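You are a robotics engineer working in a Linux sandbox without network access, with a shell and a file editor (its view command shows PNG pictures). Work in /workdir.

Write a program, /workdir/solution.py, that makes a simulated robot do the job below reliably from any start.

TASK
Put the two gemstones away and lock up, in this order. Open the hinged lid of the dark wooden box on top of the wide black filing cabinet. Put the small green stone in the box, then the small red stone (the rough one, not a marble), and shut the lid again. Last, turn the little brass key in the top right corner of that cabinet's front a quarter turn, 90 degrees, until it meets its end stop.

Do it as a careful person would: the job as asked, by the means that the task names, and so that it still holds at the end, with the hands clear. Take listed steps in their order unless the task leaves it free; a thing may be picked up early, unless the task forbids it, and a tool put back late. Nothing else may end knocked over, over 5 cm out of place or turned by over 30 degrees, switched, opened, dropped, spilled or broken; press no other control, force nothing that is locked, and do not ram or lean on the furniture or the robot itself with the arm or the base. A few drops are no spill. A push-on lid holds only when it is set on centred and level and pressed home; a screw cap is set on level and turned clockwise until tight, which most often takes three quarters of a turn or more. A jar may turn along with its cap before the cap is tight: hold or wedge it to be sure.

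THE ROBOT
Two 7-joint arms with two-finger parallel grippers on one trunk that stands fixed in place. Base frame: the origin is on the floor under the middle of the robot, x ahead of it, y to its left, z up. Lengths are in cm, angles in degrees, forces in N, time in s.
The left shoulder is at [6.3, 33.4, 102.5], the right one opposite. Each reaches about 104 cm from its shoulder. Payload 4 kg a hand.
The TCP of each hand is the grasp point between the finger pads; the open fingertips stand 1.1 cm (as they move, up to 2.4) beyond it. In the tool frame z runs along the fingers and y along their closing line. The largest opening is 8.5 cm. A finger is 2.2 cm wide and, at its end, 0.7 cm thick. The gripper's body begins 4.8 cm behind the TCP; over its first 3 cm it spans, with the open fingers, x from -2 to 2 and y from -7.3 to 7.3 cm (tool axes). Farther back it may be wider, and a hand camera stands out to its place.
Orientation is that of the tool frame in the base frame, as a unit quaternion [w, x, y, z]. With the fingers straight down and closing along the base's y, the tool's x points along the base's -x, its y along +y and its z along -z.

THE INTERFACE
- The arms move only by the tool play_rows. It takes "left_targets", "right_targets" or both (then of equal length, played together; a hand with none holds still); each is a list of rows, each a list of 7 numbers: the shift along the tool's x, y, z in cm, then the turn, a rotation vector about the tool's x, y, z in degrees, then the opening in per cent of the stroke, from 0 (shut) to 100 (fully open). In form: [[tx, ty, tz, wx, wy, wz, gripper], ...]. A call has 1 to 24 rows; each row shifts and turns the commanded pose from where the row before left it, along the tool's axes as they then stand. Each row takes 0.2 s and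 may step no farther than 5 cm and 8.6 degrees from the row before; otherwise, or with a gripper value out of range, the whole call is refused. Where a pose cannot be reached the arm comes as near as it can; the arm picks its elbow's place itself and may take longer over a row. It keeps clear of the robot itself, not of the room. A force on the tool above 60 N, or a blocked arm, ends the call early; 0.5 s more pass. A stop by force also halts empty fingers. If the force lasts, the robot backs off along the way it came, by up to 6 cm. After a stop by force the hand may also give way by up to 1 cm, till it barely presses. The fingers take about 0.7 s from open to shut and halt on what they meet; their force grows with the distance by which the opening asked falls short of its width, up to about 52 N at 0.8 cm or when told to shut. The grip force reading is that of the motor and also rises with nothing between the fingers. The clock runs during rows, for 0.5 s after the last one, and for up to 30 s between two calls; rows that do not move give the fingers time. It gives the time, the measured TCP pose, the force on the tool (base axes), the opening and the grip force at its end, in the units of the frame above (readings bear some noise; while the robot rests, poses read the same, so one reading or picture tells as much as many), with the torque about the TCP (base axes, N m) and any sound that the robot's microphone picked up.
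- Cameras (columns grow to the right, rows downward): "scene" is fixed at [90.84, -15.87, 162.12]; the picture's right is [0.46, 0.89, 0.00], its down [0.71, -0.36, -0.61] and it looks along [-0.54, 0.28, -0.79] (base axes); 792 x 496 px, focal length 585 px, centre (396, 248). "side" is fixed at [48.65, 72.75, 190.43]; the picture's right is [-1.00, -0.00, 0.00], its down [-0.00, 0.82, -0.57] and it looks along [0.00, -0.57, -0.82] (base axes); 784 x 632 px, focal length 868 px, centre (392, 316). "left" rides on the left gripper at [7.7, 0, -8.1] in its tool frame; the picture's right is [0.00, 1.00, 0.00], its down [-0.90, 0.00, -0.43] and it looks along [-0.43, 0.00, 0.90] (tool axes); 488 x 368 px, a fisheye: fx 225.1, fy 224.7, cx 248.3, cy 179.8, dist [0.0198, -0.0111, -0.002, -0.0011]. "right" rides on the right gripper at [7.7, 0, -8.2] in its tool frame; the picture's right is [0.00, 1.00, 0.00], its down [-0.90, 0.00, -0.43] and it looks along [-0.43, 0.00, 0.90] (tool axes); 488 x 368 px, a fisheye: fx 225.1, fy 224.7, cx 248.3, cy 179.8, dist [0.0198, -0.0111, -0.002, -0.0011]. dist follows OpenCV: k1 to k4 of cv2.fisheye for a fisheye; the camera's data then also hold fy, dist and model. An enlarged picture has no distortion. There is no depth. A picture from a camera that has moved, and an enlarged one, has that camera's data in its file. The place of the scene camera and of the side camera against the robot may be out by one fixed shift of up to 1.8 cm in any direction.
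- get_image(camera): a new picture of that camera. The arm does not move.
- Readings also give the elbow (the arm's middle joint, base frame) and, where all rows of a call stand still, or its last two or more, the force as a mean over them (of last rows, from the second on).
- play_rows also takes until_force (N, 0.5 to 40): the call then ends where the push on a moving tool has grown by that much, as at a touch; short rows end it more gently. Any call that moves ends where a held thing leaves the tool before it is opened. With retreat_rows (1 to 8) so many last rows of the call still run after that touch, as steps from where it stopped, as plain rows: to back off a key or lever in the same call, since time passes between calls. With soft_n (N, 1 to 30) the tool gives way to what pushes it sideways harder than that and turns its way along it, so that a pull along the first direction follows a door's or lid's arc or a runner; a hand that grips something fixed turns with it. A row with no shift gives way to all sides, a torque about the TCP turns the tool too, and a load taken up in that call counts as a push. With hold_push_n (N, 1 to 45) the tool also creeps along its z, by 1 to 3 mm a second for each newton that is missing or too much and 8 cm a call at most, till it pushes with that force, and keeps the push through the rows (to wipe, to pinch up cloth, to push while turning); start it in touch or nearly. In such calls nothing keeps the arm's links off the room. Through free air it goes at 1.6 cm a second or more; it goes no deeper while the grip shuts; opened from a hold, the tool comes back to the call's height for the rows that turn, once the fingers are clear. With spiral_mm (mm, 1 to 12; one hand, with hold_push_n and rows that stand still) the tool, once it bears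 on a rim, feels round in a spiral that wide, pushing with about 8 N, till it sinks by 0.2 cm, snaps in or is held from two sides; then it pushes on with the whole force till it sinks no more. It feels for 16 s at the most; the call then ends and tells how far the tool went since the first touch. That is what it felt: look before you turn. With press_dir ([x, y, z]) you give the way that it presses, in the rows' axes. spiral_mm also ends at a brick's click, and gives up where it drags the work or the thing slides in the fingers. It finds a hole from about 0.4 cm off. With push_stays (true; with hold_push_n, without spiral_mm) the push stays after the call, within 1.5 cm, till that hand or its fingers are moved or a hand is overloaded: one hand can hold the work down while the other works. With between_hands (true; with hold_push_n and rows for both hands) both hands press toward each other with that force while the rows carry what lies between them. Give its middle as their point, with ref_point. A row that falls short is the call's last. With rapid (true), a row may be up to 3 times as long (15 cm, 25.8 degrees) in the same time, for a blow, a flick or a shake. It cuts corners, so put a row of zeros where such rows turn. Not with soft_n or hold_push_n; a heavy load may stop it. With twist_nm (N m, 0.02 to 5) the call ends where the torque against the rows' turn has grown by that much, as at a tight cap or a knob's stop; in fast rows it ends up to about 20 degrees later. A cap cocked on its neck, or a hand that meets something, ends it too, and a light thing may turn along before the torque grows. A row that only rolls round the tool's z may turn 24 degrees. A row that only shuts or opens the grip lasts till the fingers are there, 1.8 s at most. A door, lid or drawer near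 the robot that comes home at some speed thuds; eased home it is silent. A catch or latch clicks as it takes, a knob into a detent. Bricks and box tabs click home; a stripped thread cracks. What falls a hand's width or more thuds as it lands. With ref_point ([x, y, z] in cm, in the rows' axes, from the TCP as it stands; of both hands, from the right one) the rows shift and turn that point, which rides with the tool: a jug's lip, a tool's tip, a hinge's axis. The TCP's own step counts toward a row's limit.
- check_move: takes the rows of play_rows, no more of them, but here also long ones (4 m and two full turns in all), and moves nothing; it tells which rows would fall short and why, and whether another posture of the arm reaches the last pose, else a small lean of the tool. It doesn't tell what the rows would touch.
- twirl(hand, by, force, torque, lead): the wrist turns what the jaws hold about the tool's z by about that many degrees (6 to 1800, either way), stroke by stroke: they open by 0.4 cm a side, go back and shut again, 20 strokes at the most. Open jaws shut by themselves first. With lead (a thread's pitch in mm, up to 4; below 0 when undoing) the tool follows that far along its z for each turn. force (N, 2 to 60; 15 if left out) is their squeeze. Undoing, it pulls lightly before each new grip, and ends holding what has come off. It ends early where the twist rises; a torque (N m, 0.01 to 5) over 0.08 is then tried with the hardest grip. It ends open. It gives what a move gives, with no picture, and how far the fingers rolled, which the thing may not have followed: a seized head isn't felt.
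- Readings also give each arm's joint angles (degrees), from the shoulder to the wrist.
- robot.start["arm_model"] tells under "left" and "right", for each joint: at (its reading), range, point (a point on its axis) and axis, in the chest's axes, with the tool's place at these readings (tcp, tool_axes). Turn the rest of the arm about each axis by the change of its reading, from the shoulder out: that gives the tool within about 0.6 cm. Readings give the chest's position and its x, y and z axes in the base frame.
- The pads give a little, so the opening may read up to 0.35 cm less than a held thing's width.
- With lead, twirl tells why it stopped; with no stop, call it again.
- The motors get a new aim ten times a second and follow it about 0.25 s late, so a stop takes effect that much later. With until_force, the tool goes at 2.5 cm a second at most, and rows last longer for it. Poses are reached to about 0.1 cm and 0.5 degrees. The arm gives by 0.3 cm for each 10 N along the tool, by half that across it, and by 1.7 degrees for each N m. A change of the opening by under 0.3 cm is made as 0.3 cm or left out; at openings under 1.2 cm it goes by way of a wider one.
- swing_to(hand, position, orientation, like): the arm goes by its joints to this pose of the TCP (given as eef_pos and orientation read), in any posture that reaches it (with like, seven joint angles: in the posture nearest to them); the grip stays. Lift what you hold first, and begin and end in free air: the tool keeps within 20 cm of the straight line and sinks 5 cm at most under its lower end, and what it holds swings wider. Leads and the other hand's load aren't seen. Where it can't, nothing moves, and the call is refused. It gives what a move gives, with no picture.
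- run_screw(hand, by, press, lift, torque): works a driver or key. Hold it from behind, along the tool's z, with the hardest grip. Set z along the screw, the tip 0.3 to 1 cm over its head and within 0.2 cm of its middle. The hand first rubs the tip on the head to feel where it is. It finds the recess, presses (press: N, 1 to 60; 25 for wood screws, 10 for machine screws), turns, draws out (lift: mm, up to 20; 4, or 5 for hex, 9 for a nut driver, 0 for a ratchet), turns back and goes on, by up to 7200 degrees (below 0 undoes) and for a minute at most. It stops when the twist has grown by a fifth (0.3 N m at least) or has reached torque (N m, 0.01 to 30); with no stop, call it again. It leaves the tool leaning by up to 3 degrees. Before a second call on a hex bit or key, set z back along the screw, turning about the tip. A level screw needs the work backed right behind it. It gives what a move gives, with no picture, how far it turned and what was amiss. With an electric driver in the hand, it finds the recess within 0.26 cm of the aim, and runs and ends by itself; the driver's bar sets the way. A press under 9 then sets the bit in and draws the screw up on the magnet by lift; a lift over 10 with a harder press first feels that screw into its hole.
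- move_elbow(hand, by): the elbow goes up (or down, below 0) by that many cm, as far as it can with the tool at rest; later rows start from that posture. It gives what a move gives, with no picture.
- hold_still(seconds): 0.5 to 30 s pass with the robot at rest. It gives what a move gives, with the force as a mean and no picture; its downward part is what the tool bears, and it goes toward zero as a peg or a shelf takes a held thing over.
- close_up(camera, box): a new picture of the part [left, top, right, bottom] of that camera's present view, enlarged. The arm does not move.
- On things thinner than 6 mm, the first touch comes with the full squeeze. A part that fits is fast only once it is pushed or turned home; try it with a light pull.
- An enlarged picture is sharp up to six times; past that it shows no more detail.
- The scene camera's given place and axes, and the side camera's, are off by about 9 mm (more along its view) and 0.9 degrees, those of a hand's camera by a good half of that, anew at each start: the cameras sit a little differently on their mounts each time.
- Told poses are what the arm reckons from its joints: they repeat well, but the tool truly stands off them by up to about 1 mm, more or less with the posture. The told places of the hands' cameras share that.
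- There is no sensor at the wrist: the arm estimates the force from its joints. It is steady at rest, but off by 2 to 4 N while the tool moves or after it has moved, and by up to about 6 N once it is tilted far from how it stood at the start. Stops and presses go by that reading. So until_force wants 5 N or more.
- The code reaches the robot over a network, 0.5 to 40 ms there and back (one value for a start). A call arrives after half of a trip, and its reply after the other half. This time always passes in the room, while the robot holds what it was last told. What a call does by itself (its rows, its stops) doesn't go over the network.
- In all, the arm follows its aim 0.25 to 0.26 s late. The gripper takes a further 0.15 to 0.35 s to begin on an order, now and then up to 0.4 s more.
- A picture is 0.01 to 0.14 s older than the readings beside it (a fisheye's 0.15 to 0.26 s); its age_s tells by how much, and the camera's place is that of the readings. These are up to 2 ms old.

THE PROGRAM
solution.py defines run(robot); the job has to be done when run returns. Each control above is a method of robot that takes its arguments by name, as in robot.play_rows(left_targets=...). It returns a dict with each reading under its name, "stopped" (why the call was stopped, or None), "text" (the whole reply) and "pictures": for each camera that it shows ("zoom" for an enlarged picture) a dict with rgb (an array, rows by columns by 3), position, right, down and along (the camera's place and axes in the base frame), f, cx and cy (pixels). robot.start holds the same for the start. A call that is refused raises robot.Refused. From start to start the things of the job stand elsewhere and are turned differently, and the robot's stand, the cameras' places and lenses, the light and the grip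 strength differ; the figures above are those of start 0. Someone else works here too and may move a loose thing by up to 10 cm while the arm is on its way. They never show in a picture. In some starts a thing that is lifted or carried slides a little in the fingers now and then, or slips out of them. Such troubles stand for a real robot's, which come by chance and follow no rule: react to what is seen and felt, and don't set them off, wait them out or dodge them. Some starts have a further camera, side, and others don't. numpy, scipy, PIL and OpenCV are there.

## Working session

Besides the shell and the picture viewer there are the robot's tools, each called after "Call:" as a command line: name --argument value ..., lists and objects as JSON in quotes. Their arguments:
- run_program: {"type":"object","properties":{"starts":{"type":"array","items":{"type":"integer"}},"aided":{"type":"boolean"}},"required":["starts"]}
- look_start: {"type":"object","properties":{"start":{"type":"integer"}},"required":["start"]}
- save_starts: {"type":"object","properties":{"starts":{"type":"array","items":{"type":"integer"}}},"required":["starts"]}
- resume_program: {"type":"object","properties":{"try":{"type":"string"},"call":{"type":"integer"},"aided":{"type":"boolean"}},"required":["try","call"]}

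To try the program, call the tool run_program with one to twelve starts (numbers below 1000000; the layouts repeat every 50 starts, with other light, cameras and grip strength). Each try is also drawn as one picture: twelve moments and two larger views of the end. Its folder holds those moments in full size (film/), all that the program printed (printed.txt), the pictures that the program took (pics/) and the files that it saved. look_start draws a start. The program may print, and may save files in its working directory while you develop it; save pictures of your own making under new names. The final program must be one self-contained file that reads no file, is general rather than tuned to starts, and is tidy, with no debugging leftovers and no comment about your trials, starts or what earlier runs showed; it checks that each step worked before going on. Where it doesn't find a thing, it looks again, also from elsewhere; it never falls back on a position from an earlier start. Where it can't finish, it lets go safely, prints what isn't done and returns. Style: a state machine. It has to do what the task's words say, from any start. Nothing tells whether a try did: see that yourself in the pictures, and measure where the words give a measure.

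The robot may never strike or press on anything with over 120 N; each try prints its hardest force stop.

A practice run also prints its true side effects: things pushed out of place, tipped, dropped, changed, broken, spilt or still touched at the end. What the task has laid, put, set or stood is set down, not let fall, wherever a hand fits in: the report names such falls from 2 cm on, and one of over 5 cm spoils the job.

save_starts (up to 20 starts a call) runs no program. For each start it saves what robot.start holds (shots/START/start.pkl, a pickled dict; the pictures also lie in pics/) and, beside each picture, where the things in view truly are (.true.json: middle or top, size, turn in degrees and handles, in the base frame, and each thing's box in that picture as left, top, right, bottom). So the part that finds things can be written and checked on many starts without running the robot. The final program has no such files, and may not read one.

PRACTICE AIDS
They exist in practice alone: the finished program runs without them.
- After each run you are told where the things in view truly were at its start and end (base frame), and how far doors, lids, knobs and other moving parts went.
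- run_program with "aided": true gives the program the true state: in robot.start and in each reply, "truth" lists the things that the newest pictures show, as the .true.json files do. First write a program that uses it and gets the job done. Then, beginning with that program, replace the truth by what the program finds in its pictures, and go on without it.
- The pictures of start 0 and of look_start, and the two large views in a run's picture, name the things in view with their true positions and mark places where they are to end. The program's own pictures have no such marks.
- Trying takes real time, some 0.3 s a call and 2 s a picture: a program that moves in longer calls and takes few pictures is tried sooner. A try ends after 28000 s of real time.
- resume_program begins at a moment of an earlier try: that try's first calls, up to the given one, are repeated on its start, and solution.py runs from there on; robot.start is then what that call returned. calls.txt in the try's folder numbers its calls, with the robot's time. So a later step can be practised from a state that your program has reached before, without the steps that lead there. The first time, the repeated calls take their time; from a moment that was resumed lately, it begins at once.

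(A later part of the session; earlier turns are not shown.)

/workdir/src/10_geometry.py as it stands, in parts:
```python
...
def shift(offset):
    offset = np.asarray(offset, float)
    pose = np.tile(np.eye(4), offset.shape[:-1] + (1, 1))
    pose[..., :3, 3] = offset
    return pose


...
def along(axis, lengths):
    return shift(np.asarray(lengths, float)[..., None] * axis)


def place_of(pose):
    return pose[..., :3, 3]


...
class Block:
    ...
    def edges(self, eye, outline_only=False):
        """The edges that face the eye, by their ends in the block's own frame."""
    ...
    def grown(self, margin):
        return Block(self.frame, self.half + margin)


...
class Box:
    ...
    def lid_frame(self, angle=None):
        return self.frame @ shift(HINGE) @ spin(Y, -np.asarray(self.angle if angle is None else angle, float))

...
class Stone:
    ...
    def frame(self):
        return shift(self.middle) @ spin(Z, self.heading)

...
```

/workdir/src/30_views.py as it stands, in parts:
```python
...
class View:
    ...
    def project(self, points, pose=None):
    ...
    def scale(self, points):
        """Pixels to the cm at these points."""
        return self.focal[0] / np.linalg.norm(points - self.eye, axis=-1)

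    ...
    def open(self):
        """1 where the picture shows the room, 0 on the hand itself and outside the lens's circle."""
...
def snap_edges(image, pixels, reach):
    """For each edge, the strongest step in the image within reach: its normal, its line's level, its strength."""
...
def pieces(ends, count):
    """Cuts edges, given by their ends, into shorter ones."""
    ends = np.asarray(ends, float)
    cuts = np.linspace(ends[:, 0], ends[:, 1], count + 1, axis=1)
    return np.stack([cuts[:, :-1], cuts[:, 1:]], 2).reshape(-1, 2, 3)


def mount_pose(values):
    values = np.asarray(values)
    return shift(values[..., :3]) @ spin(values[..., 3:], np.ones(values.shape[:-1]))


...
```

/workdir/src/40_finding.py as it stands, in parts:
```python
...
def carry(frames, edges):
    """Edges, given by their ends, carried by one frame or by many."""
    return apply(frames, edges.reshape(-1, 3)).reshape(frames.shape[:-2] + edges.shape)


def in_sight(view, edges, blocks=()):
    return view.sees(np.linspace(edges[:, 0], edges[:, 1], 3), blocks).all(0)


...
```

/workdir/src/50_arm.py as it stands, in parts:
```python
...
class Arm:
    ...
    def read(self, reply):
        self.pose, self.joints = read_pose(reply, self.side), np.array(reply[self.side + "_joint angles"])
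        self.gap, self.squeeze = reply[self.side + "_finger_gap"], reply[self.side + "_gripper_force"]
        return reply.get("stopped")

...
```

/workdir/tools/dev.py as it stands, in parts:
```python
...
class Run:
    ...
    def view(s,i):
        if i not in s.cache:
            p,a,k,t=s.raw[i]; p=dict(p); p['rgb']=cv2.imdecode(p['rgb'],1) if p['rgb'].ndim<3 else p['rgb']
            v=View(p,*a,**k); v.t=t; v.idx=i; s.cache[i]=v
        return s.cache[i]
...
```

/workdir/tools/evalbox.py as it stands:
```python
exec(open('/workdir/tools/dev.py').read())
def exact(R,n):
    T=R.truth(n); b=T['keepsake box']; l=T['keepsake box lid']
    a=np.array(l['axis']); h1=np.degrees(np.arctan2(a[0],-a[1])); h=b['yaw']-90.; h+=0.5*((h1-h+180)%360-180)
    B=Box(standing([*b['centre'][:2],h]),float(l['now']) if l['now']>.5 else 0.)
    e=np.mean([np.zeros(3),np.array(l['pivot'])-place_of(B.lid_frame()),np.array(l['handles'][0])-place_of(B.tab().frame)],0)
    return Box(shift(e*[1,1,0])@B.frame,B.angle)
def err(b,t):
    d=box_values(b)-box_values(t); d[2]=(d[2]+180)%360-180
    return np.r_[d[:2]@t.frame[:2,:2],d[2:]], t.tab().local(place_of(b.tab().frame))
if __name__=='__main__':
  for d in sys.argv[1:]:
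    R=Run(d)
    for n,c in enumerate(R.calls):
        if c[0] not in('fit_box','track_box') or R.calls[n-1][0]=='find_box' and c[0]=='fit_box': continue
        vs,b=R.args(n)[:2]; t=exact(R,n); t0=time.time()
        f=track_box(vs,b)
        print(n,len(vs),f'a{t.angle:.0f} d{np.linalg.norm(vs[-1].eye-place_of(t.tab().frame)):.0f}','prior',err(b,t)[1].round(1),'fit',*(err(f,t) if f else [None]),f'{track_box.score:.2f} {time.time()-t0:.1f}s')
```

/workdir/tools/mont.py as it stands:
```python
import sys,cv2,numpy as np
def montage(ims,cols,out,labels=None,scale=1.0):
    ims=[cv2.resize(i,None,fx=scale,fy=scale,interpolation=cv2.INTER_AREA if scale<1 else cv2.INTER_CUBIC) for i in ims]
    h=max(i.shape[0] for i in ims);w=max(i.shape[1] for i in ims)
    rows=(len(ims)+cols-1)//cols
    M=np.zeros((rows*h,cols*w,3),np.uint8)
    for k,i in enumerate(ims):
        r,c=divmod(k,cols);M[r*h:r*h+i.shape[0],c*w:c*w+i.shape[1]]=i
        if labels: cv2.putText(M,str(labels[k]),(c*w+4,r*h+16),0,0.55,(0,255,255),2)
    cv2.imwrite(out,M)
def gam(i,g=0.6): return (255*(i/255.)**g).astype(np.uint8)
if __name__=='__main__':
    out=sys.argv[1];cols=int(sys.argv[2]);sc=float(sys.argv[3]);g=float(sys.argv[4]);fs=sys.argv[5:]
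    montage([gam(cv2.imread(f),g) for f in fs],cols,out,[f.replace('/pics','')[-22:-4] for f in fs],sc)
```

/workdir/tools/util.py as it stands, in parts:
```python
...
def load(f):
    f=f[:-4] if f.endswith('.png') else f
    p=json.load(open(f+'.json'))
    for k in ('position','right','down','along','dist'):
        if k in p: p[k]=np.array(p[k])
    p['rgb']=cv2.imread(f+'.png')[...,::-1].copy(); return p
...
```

View /workdir/view/a.jpg

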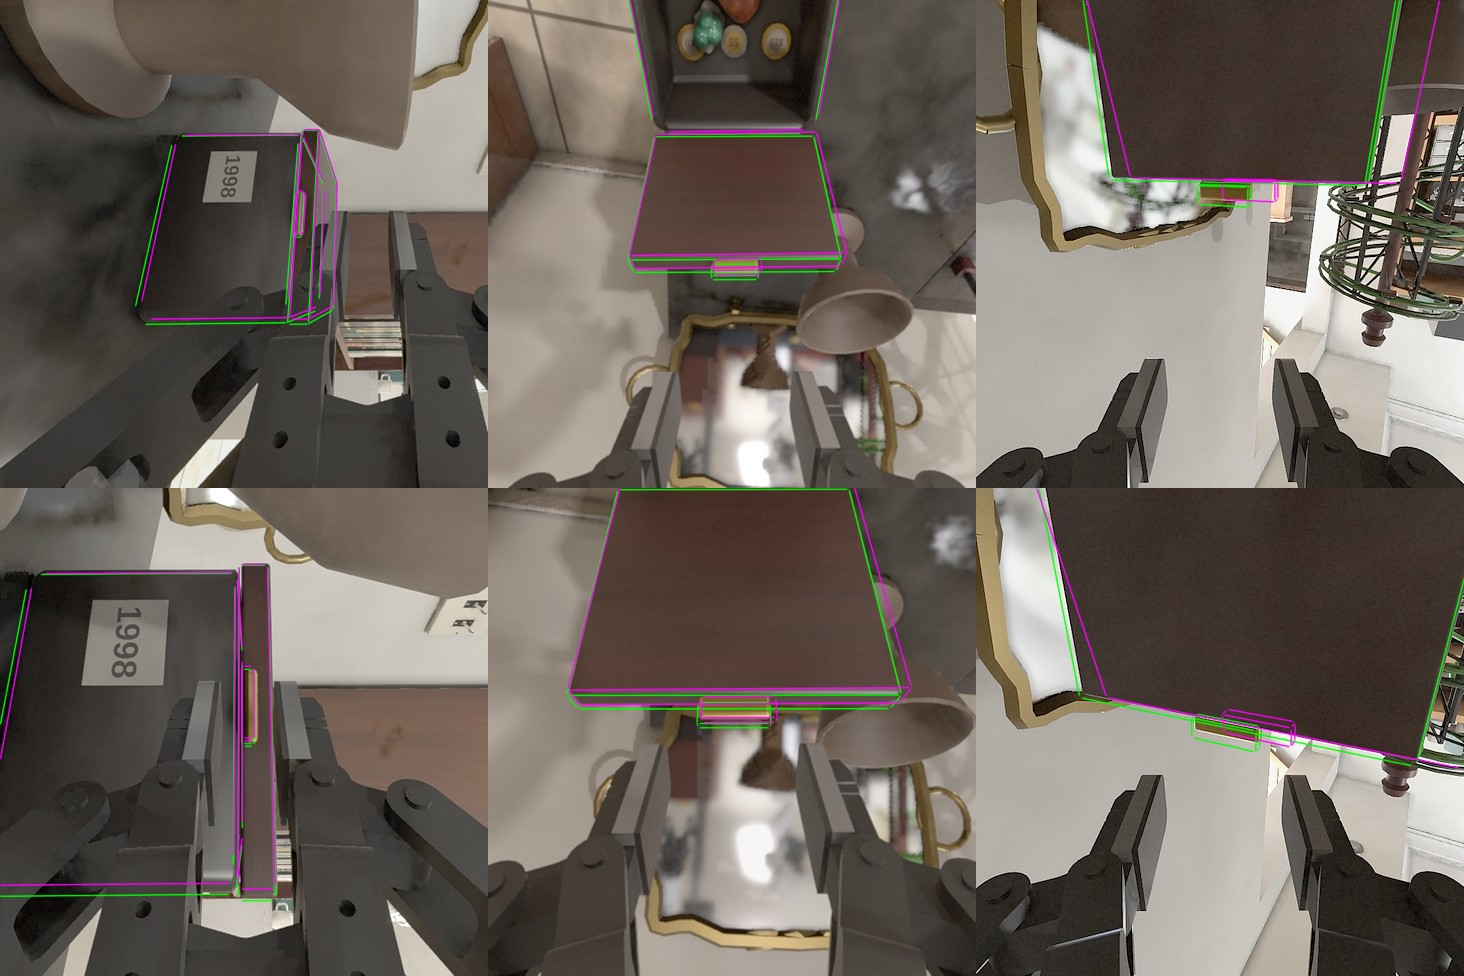

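```bash
cd /workdir; cat > tools/boxdims.py <<'EOF'
exec(open('/workdir/tools/evalbox.py').read().replace("__name__=='__main__'","False"))
def blocks(x,B):
    lf=B.lid_frame()
    return (Block(B.frame@along(Z,x[1]/2),np.array([x[0],x[0],x[1]/2]),(.3,.3,1.2)),
            Block(lf@shift([x[2],0,x[3]]),x[4:7],(.14,)*3),Block(lf@shift([x[7],0,x[8]]),x[9:12],(.12,)*3))
x0=np.array([7,10,7,.7,7,7,.7,14.7,.4,.5,1.5,.25])
ALL=[]
for d in sys.argv[1:]:
    R=Run(d); seen=set(); data=[]; m=pickle.load(open(f'/workdir/runs/{d}/ba_r.pkl','rb')); ids0=None
    for n,c in enumerate(R.calls):
        if c[0]=='track_box':
            for i in c[2][0]:
                v=R.view(i); ids0=ids0 if ids0 is not None else R.raw[i][1][0]
                if i not in seen and v.lens is None and np.allclose(R.raw[i][1][0],ids0) and len(data)<10:
                    v.pose=v.told@mount_pose(m); data.append((v,exact(R,n))); seen.add(i)
    x=np.r_[x0,np.zeros(2*len(data))]
    for reach in (.25,.15,.1,.07):
        marks=[]
        for i,(v,B) in enumerate(data):
            bl=blocks(x,B); solid=[b.grown(-.04-.6*max(b.rounding)) for b in bl]; mk=[]
            for b,cnt in zip(bl,(4,7,2)):
                e=pieces(b.edges(v.eye,True),cnt); e=e[in_sight(v,carry(b.frame,e),solid)]
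                px=v.project(carry(b.frame,e))+x[12+2*i:14+2*i]
                mk.append((e/b.half,*snap_edges(v.tones,px,max(2,reach*v.scale(place_of(bl[2].frame))))) if len(e) else None)
            marks.append(mk)
        def res(y):
            r=[]
            for i,((v,B),mk) in enumerate(zip(data,marks)):
                for b,k in zip(blocks(y,B),mk):
                    if k: r.append(np.tanh(k[3]/.15)**2*((k[1]*(v.project(carry(b.frame,k[0]*b.half))+y[12+2*i:14+2*i]).mean(1)).sum(-1)-k[2]))
            return np.concatenate(r+[y[12:]/2,(y[:12]-x0)/.3])
        x=least_squares(res,x,loss='cauchy',f_scale=.7,max_nfev=8).x
    print(d[-6:],len(data),x[:12].round(2),x[12:].std().round(1)); ALL.append(x[:12])
print('median',np.median(ALL,0))
EOF
python3 tools/boxdims.py 010_start{1,2,3,4,5,6,7,8}; python3 - <<'EOF'
exec(open('/workdir/tools/dev.py').read())
for i in (1,2,3,4,5):
    R=Run(f'010_start{i}'); p=R.raw[2][0]; q=R.raw[0][0]; print({k:v for k,v in p.items() if k in('f','fy','cx','cy','dist')},q['f'])
EOF
```

```text
start1 8 [ 7.09  9.78  7.07  0.77  7.    6.97  0.69 14.51  0.54  0.48  1.45  0.24] 0.6
start2 4 [ 7.01  9.76  7.01  0.82  7.01  7.01  0.65 14.57  0.53  0.42  1.49  0.27] 0.8
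start3 8 [ 6.98 10.    7.06  0.69  6.94  6.96  0.68 14.56  0.44  0.49  1.47  0.21] 1.3
start4 8 [ 6.97 10.01  7.05  0.73  6.97  6.99  0.64 14.68  0.29  0.39  1.48  0.34] 1.6
start5 7 [ 7.05  9.74  7.05  0.46  7.02  7.01  0.69 14.65  0.3   0.46  1.43  0.17] 1.2
start6 7 [ 7.1   9.77  7.11  0.82  6.94  6.94  0.76 14.58  0.41  0.43  1.51  0.17] 0.7
start7 8 [ 7.01 10.04  6.99  0.65  7.09  6.98  0.62 14.62  0.44  0.51  1.47  0.21] 0.8
start8 8 [ 7.05  9.99  6.95  0.65  7.03  6.99  0.67 14.54  0.39  0.45  1.49  0.21] 1.6
median [ 7.03  9.88  7.05  0.71  7.    6.98  0.68 14.58  0.43  0.45  1.48  0.21]
{'f': 225.1, 'cx': 248.3, 'cy': 179.8, 'fy': 224.7, 'dist': array([ 0.02, -0.01, -0.  , -0.  ])} 372.9
{'f': 225.1, 'cx': 248.3, 'cy': 179.8, 'fy': 224.7, 'dist': array([ 0.02, -0.01, -0.  , -0.  ])} 372.9
{'f': 225.1, 'cx': 248.3, 'cy': 179.8, 'fy': 224.7, 'dist': array([ 0.02, -0.01, -0.  , -0.  ])} 372.9
{'f': 225.1, 'cx': 248.3, 'cy': 179.8, 'fy': 224.7, 'dist': array([ 0.02, -0.01, -0.  , -0.  ])} 372.9
{'f': 225.1, 'cx': 248.3, 'cy': 179.8, 'fy': 224.7, 'dist': array([ 0.02, -0.01, -0.  , -0.  ])} 372.9
```

```bash
cd /workdir && wc -l src/*.py && cat src/10_geometry.py
```

```text
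  413 src/10_geometry.py
  387 src/20_planning.py
  196 src/30_views.py
  310 src/40_finding.py
  134 src/50_arm.py
  361 src/60_job.py
   94 src/90_dev.py
 1895 total
"""Puts the two gemstones into the keepsake box, shuts its lid and turns the cabinet's key.

Lengths are in cm and angles in degrees; poses are 4 x 4 matrices in the base frame.
The file has five parts: geometry, planning, vision, the arms, and the job's state machine.
"""
import functools
import itertools
from collections import Counter
from dataclasses import dataclass, field, replace

import cv2
import numpy as np
from scipy.optimize import least_squares
from scipy.spatial import cKDTree
from scipy.spatial.transform import Rotation

X, Y, Z = np.eye(3)

# Sizes of the things. Where they stand is always found in the pictures.
BOX_HALF, BOX_HEIGHT, BOX_WALL, BOX_FLOOR = 7.0, 10.0, 0.6, 0.75
HINGE = np.array([-7.0, 0.0, 10.1])                  # in the box's frame, whose x points to the tab
LID_MIDDLE, LID_HALF = np.array([7.0, 0.0, 0.7]), np.array([7.0, 7.0, 0.7])      # in the lid's frame
TAB_MIDDLE, TAB_HALF = np.array([14.7, 0.0, 0.4]), np.array([0.5, 1.5, 0.25])
CABINET_DEPTH, CABINET_WIDTH, CABINET_HEIGHT, TRAY_DEPTH = 61.5, 47.5, 72.0, 11.0
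BOW_OUT, BOW_HALF, KEY_TURN = 2.45, np.array([1.11, 0.1, 1.08]), 90.0
GOBLET_PROFILE = ((0.0, 2.0, 4.9), (2.0, 8.5, 3.0), (8.5, 11.0, 4.6), (11.0, 13.5, 6.1), (13.5, 17.2, 6.8))
DISH_RADIUS, DISH_HEIGHT = 3.7, 2.3
STONE_HEIGHT = 1.85

# The robot.
STROKE, PAD_HALF_WIDTH, PAD_THICKNESS, PAD_LENGTH = 8.52, 1.1, 0.65, 3.75
WRIST_BACK, WRIST_REACH = 31.0, 73.1


class Trouble(Exception):
    """A step did not work out; the state machine decides what to do about it."""


# ---------------------------------------------------------------- geometry

def unit(v):
    return v / np.linalg.norm(v, axis=-1, keepdims=True)


def shift(offset):
    offset = np.asarray(offset, float)
    pose = np.tile(np.eye(4), offset.shape[:-1] + (1, 1))
    pose[..., :3, 3] = offset
    return pose


def spin(axis, degrees):
    vectors = np.radians(degrees)[..., None] * axis
    pose = shift(np.zeros(vectors.shape))
    pose[..., :3, :3] = Rotation.from_rotvec(vectors.reshape(-1, 3)).as_matrix().reshape(vectors.shape + (3,))
    return pose


def along(axis, lengths):
    return shift(np.asarray(lengths, float)[..., None] * axis)


def place_of(pose):
    return pose[..., :3, 3]


def apply(pose, points):
    """Carries points from the pose's own frame into the outer one."""
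    points = np.asarray(points)
    if points.ndim == 1:
        return pose[..., :3, :3] @ points + place_of(pose)
    return points @ np.swapaxes(pose[..., :3, :3], -1, -2) + place_of(pose)[..., None, :]


def turn_between(a, b):
    """The rotation vector from pose a to pose b, in a's axes."""
    return Rotation.from_matrix(a[:3, :3].T @ b[:3, :3]).as_rotvec(degrees=True)


def grid(*axes):
    return [values.ravel() for values in np.meshgrid(*axes, indexing="ij")]


def refine(rate, mean, spread, rounds, count, seed=0):
    """Seeks the least cost by sampling ever closer round the best samples; returns all of them, best first."""
    rng, mean = np.random.default_rng(seed), np.array(mean, float)
    samples, costs, scatter = mean[None], rate(mean[None]), np.diag(np.square(spread))
    for _ in range(rounds):
        new = rng.multivariate_normal(mean, scatter, count)
        samples, costs = np.concatenate([samples, new]), np.concatenate([costs, rate(new)])
        order = np.argsort(costs)
        samples, costs = samples[order], costs[order]
        elite = samples[:max(count // 8, 6)]
        mean, scatter = elite.mean(0), 0.25 * scatter + 1.1 * np.cov(elite.T)
    return samples, costs


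def hand_down(heading, tilt):
    """Fingers down with the camera towards heading, then tipped towards it by tilt."""
    return spin(Z, heading) @ spin(Y, -np.asarray(tilt, float)) @ spin(X, 180.0)


def outside(excess):
    """Signed distance from how far a point exceeds a solid along each of its axes."""
    return np.sqrt(sum(np.maximum(e, 0) ** 2 for e in excess)) + np.minimum(np.maximum.reduce(excess), 0)


@dataclass
class Block:
    frame: np.ndarray
    half: np.ndarray
    rounding: tuple = (0.0, 0.0, 0.0)       # of the edges along each axis

    def local(self, points):
        return (points - place_of(self.frame)) @ self.frame[:3, :3]

    def corners(self):
        return apply(self.frame, np.stack(grid(*[(1, -1)] * 3), -1) * self.half)

    def distance(self, points):
        return outside(list(np.moveaxis(np.abs(self.local(points)) - self.half, -1, 0)))

    def hides(self, points, eye):
        """Whether the block lies between the eye and each point."""
        start = self.local(eye)
        span = self.local(points) - start + 1e-9
        low, high = (-self.half - start) / span, (self.half - start) / span
        enter, leave = np.minimum(low, high).max(-1), np.maximum(low, high).min(-1)
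        return (enter < leave) & (enter < 1) & (leave > 0)

    def edges(self, eye, outline_only=False):
        """The edges that face the eye, by their ends in the block's own frame."""
        eye, found = self.local(eye), []
        for axis, first, second in itertools.product(range(3), (1, -1), (1, -1)):
            way, corner = np.eye(3)[axis], np.roll([0, first, second], axis)
            facing = (corner * eye > self.half).sum()
            if facing == 1 or (facing == 2 and not outline_only):
                core = corner * (self.half - self.rounding[axis])
                outward = np.cross(way, core - eye) if facing == 1 else corner
                middle = core + self.rounding[axis] * unit(outward) * np.sign(outward @ corner)
                length = self.half[axis] - np.delete(self.rounding, axis).max()
                found.append([middle + length * way, middle - length * way])
        return np.array(found).reshape(-1, 2, 3)

    def grown(self, margin):
        return Block(self.frame, self.half + margin)


class Walls(Block):
    """The four walls of an open box."""

    def distance(self, points):
        x, y, z = np.moveaxis(np.abs(self.local(points)) - self.half, -1, 0)
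        ring = outside([x + 1.4, y + 1.4]) - 1.4
        return outside([np.abs(ring + BOX_WALL / 2) - BOX_WALL / 2, z])


@dataclass
class Column:
    foot: np.ndarray
    height: float
    radius: float

    def distance(self, points):
        x, y, z = np.moveaxis(points - self.foot, -1, 0)
        return outside([np.hypot(x, y) - self.radius, np.abs(z - self.height / 2) - self.height / 2])

    def hides(self, points, eye):
        low, high = (-0.9 * self.radius, -0.9 * self.radius, 0), (0.9 * self.radius, 0.9 * self.radius, self.height)
        return block_between(shift(self.foot), low, high).hides(points, eye)


class Cloud:
    """Balls of one size round a set of points."""

    def __init__(self, points, radius):
        self.tree, self.radius = cKDTree(points), radius

    def distance(self, points):
        return np.minimum(self.tree.query(points, distance_upper_bound=self.radius + 12)[0], 99) - self.radius


def block_between(frame, low, high):
    low, high = np.array(low, float), np.array(high, float)
    return Block(frame @ shift((low + high) / 2), (high - low) / 2)


def clearance(centres, radii, solids):
    """The least distance between balls (on the last axis but one) and solids."""
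    least = np.full(centres.shape[:-2], 99.0)
    for solid in solids:
        least = np.minimum(least, (solid.distance(centres) - radii).min(-1))
    return least


@dataclass
class Box:
    frame: np.ndarray       # on the cabinet's top under the box's middle, x towards the tab
    angle: float = 0.0      # of the lid

    def lid_frame(self, angle=None):
        return self.frame @ shift(HINGE) @ spin(Y, -np.asarray(self.angle if angle is None else angle, float))

    def lid(self):
        return Block(self.lid_frame() @ shift(LID_MIDDLE), LID_HALF, (0.14, 0.14, 0.14))

    def tab(self):
        return Block(self.lid_frame() @ shift(TAB_MIDDLE), TAB_HALF, (0.12, 0.12, 0.12))

    def body(self, kind=Block):
        half = np.array([BOX_HALF, BOX_HALF, BOX_HEIGHT / 2])
        return kind(self.frame @ along(Z, BOX_HEIGHT / 2), half, (0.3, 0.3, 1.2))

    def blocks(self):
        return self.body(), self.lid(), self.tab()

    def walls(self):
        inner = BOX_HALF - BOX_WALL
        return [block_between(self.frame @ spin(Z, turn), (inner, -BOX_HALF, 0), (BOX_HALF, BOX_HALF, BOX_HEIGHT))
                for turn in (0.0, 90.0, 180.0, 270.0)]

    def holds(self, point):
        return np.abs(self.body().local(point)[:2]).max() < BOX_HALF - BOX_WALL


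@dataclass
class Stone:
    name: str
    length: float
    width: float
    tint: tuple             # the redness at which its colour begins, and at which it is certain
    middle: np.ndarray = None
    heading: float = 0.0    # of its long side
    stowed: bool = False

    def frame(self):
        return shift(self.middle) @ spin(Z, self.heading)

    def solid(self):
        return Column(self.middle - Z * STONE_HEIGHT / 2, STONE_HEIGHT, self.length / 2)

    def breadth(self, heading):
        off = np.radians(heading - self.heading)
        return np.hypot(self.length * np.cos(off), self.width * np.sin(off))


@dataclass
class Key:
    frame: np.ndarray       # in the middle of the bow, x into the lock and z up
    angle: float            # of the bow, clockwise from upright

    def bow(self):
        return Block(self.frame @ spin(X, self.angle), BOW_HALF, (0.05, 0.05, 0.05))


@dataclass
class Scene:
    """What has been found so far."""
    cabinet: np.ndarray = None      # the top's front right corner, x to the back and y to the left
    box: Box = None
    stones: list = field(default_factory=list)
    clutter: dict = field(default_factory=dict)

    def top(self):
        return self.cabinet[2, 3]

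    def furniture(self):
        """The cabinet, and the space round it that the arms stay out of: the tray behind it, the marble
        run that overhangs it on the left, the shelves on the right, and its top till that has been seen."""
        if self.cabinet is None:
            return []
        zones = [((0, 0, -100), (CABINET_DEPTH, 120, 0)), ((CABINET_DEPTH - TRAY_DEPTH, -100, -100), (120, 120, 100)),
                 ((2, CABINET_WIDTH + 1.5, 0), (120, 120, 100)), ((28, -120, -100), (120, -45, 100))]
        zones += [] if self.box else [((-3, -3, 0), (120, 120, 27))]
        return [block_between(self.cabinet, *zone) for zone in zones] + [Column(apply(self.cabinet, [27.5, 54.5, 27]), 40, 15)]

    def solids(self, but=(), lid=True, furniture=True):
        found = list(itertools.chain(*self.clutter.values())) + (self.furniture() if furniture else [])
        if self.box:
            found += [self.box.body(Walls)] + ([self.box.lid(), self.box.tab()] if lid else [])
        return found + [s.solid() for s in self.stones if s.middle is not None and s.name not in but]

    def screens(self):
        """What may stand in a camera's way."""
        return self.clutter.get("goblet", []) + (self.box.walls() + [self.box.lid()] if self.box else [])


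def link_angle(gap):
    return np.arcsin((gap / 2 - 0.57) / 5.75)


def fingertip(gap):
    """How far the fingertips stand beyond the TCP at this opening."""
    return 5.75 * np.cos(link_angle(gap)) - 3.3


@functools.lru_cache(maxsize=None)
def hand_balls(gap, fingers=True):
    """The hand as balls in the tool's frame: (centres, radii)."""
    y, tip, swing = gap / 2, fingertip(gap), 0.7 - link_angle(gap)
    knuckle = (3.06 + 3.15 * np.cos(swing) + 0.37 * np.sin(swing), 3.15 * np.sin(swing) - 0.37 * np.cos(swing) - 8.35)
    outer, inner, root = np.array([(y + 2.8, tip - 5.15), (y + 0.85, tip - 4.55), (1.32, -7.9)])
    fork = 0.62 * inner + 0.38 * root
    mirrored = [(0.15, inner, outer, 0.6), (0.75, outer, knuckle, 0.62), (0.0, knuckle, (3.06, -8.35), 0.8),
                (0.75, inner, fork, 0.62), (1.25, fork, root, 0.65),
                (0.0, (1.2, -6.2), (3.0, -8.7), 1.25), (1.9, (1.9, -11.4), (1.9, -11.4), 1.2)]
    if fingers:
        mirrored += [(0.8, (y + 0.33, tip - 0.33), (y + 0.33, tip - PAD_LENGTH), 0.36),
                     (0.0, (y + 0.7, tip - 1.3), (y + 0.7, tip - PAD_LENGTH), 0.7)]
    rods = [((i * x, j * a[0], a[1]), (i * x, j * b[0], b[1]), r)
            for x, a, b, r in mirrored for i in ((1, -1) if x else (1,)) for j in (1, -1)]
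    rods += [((-4.85, side, -8.9), (-4.85, side, -11.4), 0.8) for side in (0.8, -0.8)]
    rods += [((8.0, 0, -9.9), (8.0, 0, -9.9), 1.9), ((4.0, 0, -12.1), (6.5, 0, -10.8), 0.8),
             ((6.2, -3, -15.2), (6.2, 3, -15.2), 1.9), ((0, 0, -13.8), (0, 0, -18), 4.0),
             ((0, 0, -22), (0, 0, -26), 4.6)]
    centres, radii = [], []
    for a, b, r in rods:
        count = 1 + int(np.ceil(np.linalg.norm(np.subtract(a, b)) / max(1.3 * r, 0.9)))
        centres.extend(np.linspace(a, b, count))
        radii.extend([r] * count)
    return np.array(centres), np.array(radii)


def hand_clearance(poses, balls, solids):
    return clearance(apply(poses, balls[0]), balls[1], solids)


def pads(gap):
    """The two finger pads as blocks in the tool's frame."""
    half = np.array([PAD_HALF_WIDTH, PAD_THICKNESS / 2, PAD_LENGTH / 2])
    return [Block(shift([0, side * (gap / 2 + half[1]), fingertip(gap) - half[2]]), half) for side in (1, -1)]


class Chain:
    """The kinematics of one arm, for many postures at once."""

    def __init__(self, start, side):
        model = start["arm_model"][side]
        chest = shift(start["chest position"])
        chest[:3, :3] = np.transpose(start["chest axes"])
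        self.zero, self.limits = np.array(model["at"]), np.array(model["range"])
        self.points = apply(chest, np.array(model["point"]))
        self.axes = unit(np.array(model["axis"]) @ chest[:3, :3].T)
        self.crosses = np.array([np.cross(axis, np.eye(3)).T for axis in self.axes])
        self.tool = read_pose(start, side)
        self.shoulder = self.points[1]
        self.trunk = [block_between(chest, (-9, -48, -36), (16, 48, -28)), Column(apply(chest, [-6, 0, -30.]), 100, 6)]

    def forward(self, joints):
        """The tool's poses, and each joint's place and axis."""
        angles = np.radians(joints - self.zero)[..., None, None]
        steps = np.eye(3) + np.sin(angles) * self.crosses + (1 - np.cos(angles)) * (self.crosses @ self.crosses)
        pose = shift(np.zeros(joints.shape[:-1] + (3,)))
        places, axes = [], []
        for j, point in enumerate(self.points):
            places.append(apply(pose, point))
            axes.append(pose[..., :3, :3] @ self.axes[j])
            pose[..., :3, :3] = pose[..., :3, :3] @ steps[..., j, :, :]
            pose[..., :3, 3] = places[-1] - pose[..., :3, :3] @ point
        return pose @ self.tool, np.stack(places, -2), np.stack(axes, -2)

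    def inverse(self, poses, joints, rounds, pull=0.0):
        """Postures near the given ones that reach the poses, and what they miss by.

        With pull, the arm's spare freedom is used to centre its joints and raise its elbow.
        """
        for count in range(rounds + 1):
            tool, places, axes = self.forward(joints)
            twist = Rotation.from_matrix(poses[:, :3, :3] @ np.swapaxes(tool[:, :3, :3], 1, 2)).as_rotvec()
            error = np.concatenate([place_of(poses) - place_of(tool), 25 * twist], 1)
            if count == rounds:
                return joints, np.linalg.norm(error, axis=1)
            rates = np.concatenate([np.cross(axes, place_of(tool)[:, None] - places), 25 * axes], 2)
            wish = np.zeros_like(joints)
            if pull and count < rounds - 5:
                centred = (joints - self.limits.mean(1)) / (np.ptp(self.limits, axis=1) / 2)
                wish = -pull * centred ** 5
                wish[:, :3] += pull / 100 * np.cross(axes[:, :3], places[:, 3:4] - places[:, :3])[..., 2]
            error = error - np.einsum("nj,njk->nk", wish, rates)
            amounts = np.linalg.solve(np.swapaxes(rates, 1, 2) @ rates + 0.3 * np.eye(6), error[..., None])
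            step = np.degrees(wish + (rates @ amounts)[..., 0])
            step *= np.minimum(1, 25 / (np.abs(step).max(1, keepdims=True) + 1e-9))
            joints = np.clip(joints + step, self.limits[:, 0] + 2, self.limits[:, 1] - 2)

    def track(self, paths, joints):
        """The postures along each path, from postures at the paths' beginnings, and the worst miss."""
        postures, worst = [], np.zeros(len(paths))
        for k in range(paths.shape[1]):
            joints, miss = self.inverse(paths[:, k], joints, 5)
            postures.append(joints)
            worst = np.maximum(worst, miss)
        return np.stack(postures, 1), worst

    def margin(self, joints):
        return np.minimum(joints - self.limits[:, 0], self.limits[:, 1] - joints).min(-1)

    def stretch(self, poses):
        """How far the wrist would be beyond its reach."""
        return np.linalg.norm(apply(poses, -WRIST_BACK * Z) - self.shoulder, axis=-1) - WRIST_REACH

    def link_balls(self, joints):
        """The wrist, the forearm and the outer half of the upper arm as balls."""
        places = self.forward(joints)[1]
        forearm = np.linspace(places[..., 5, :], places[..., 3, :], 8, axis=-2)
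        upper = np.linspace(places[..., 3, :], places[..., 2, :], 5, axis=-2)[..., 1:, :]
        return np.concatenate([forearm, upper], -2), np.array([6.0] + [4.8] * 5 + [5.5, 7.0, 5.5, 5, 5, 5])


def read_pose(reply, side):
    pose = shift(reply[side + "_eef_pos"])
    pose[:3, :3] = Rotation.from_quat(np.roll(reply[side + "_orientation"], -1)).as_matrix()
    return pose
```

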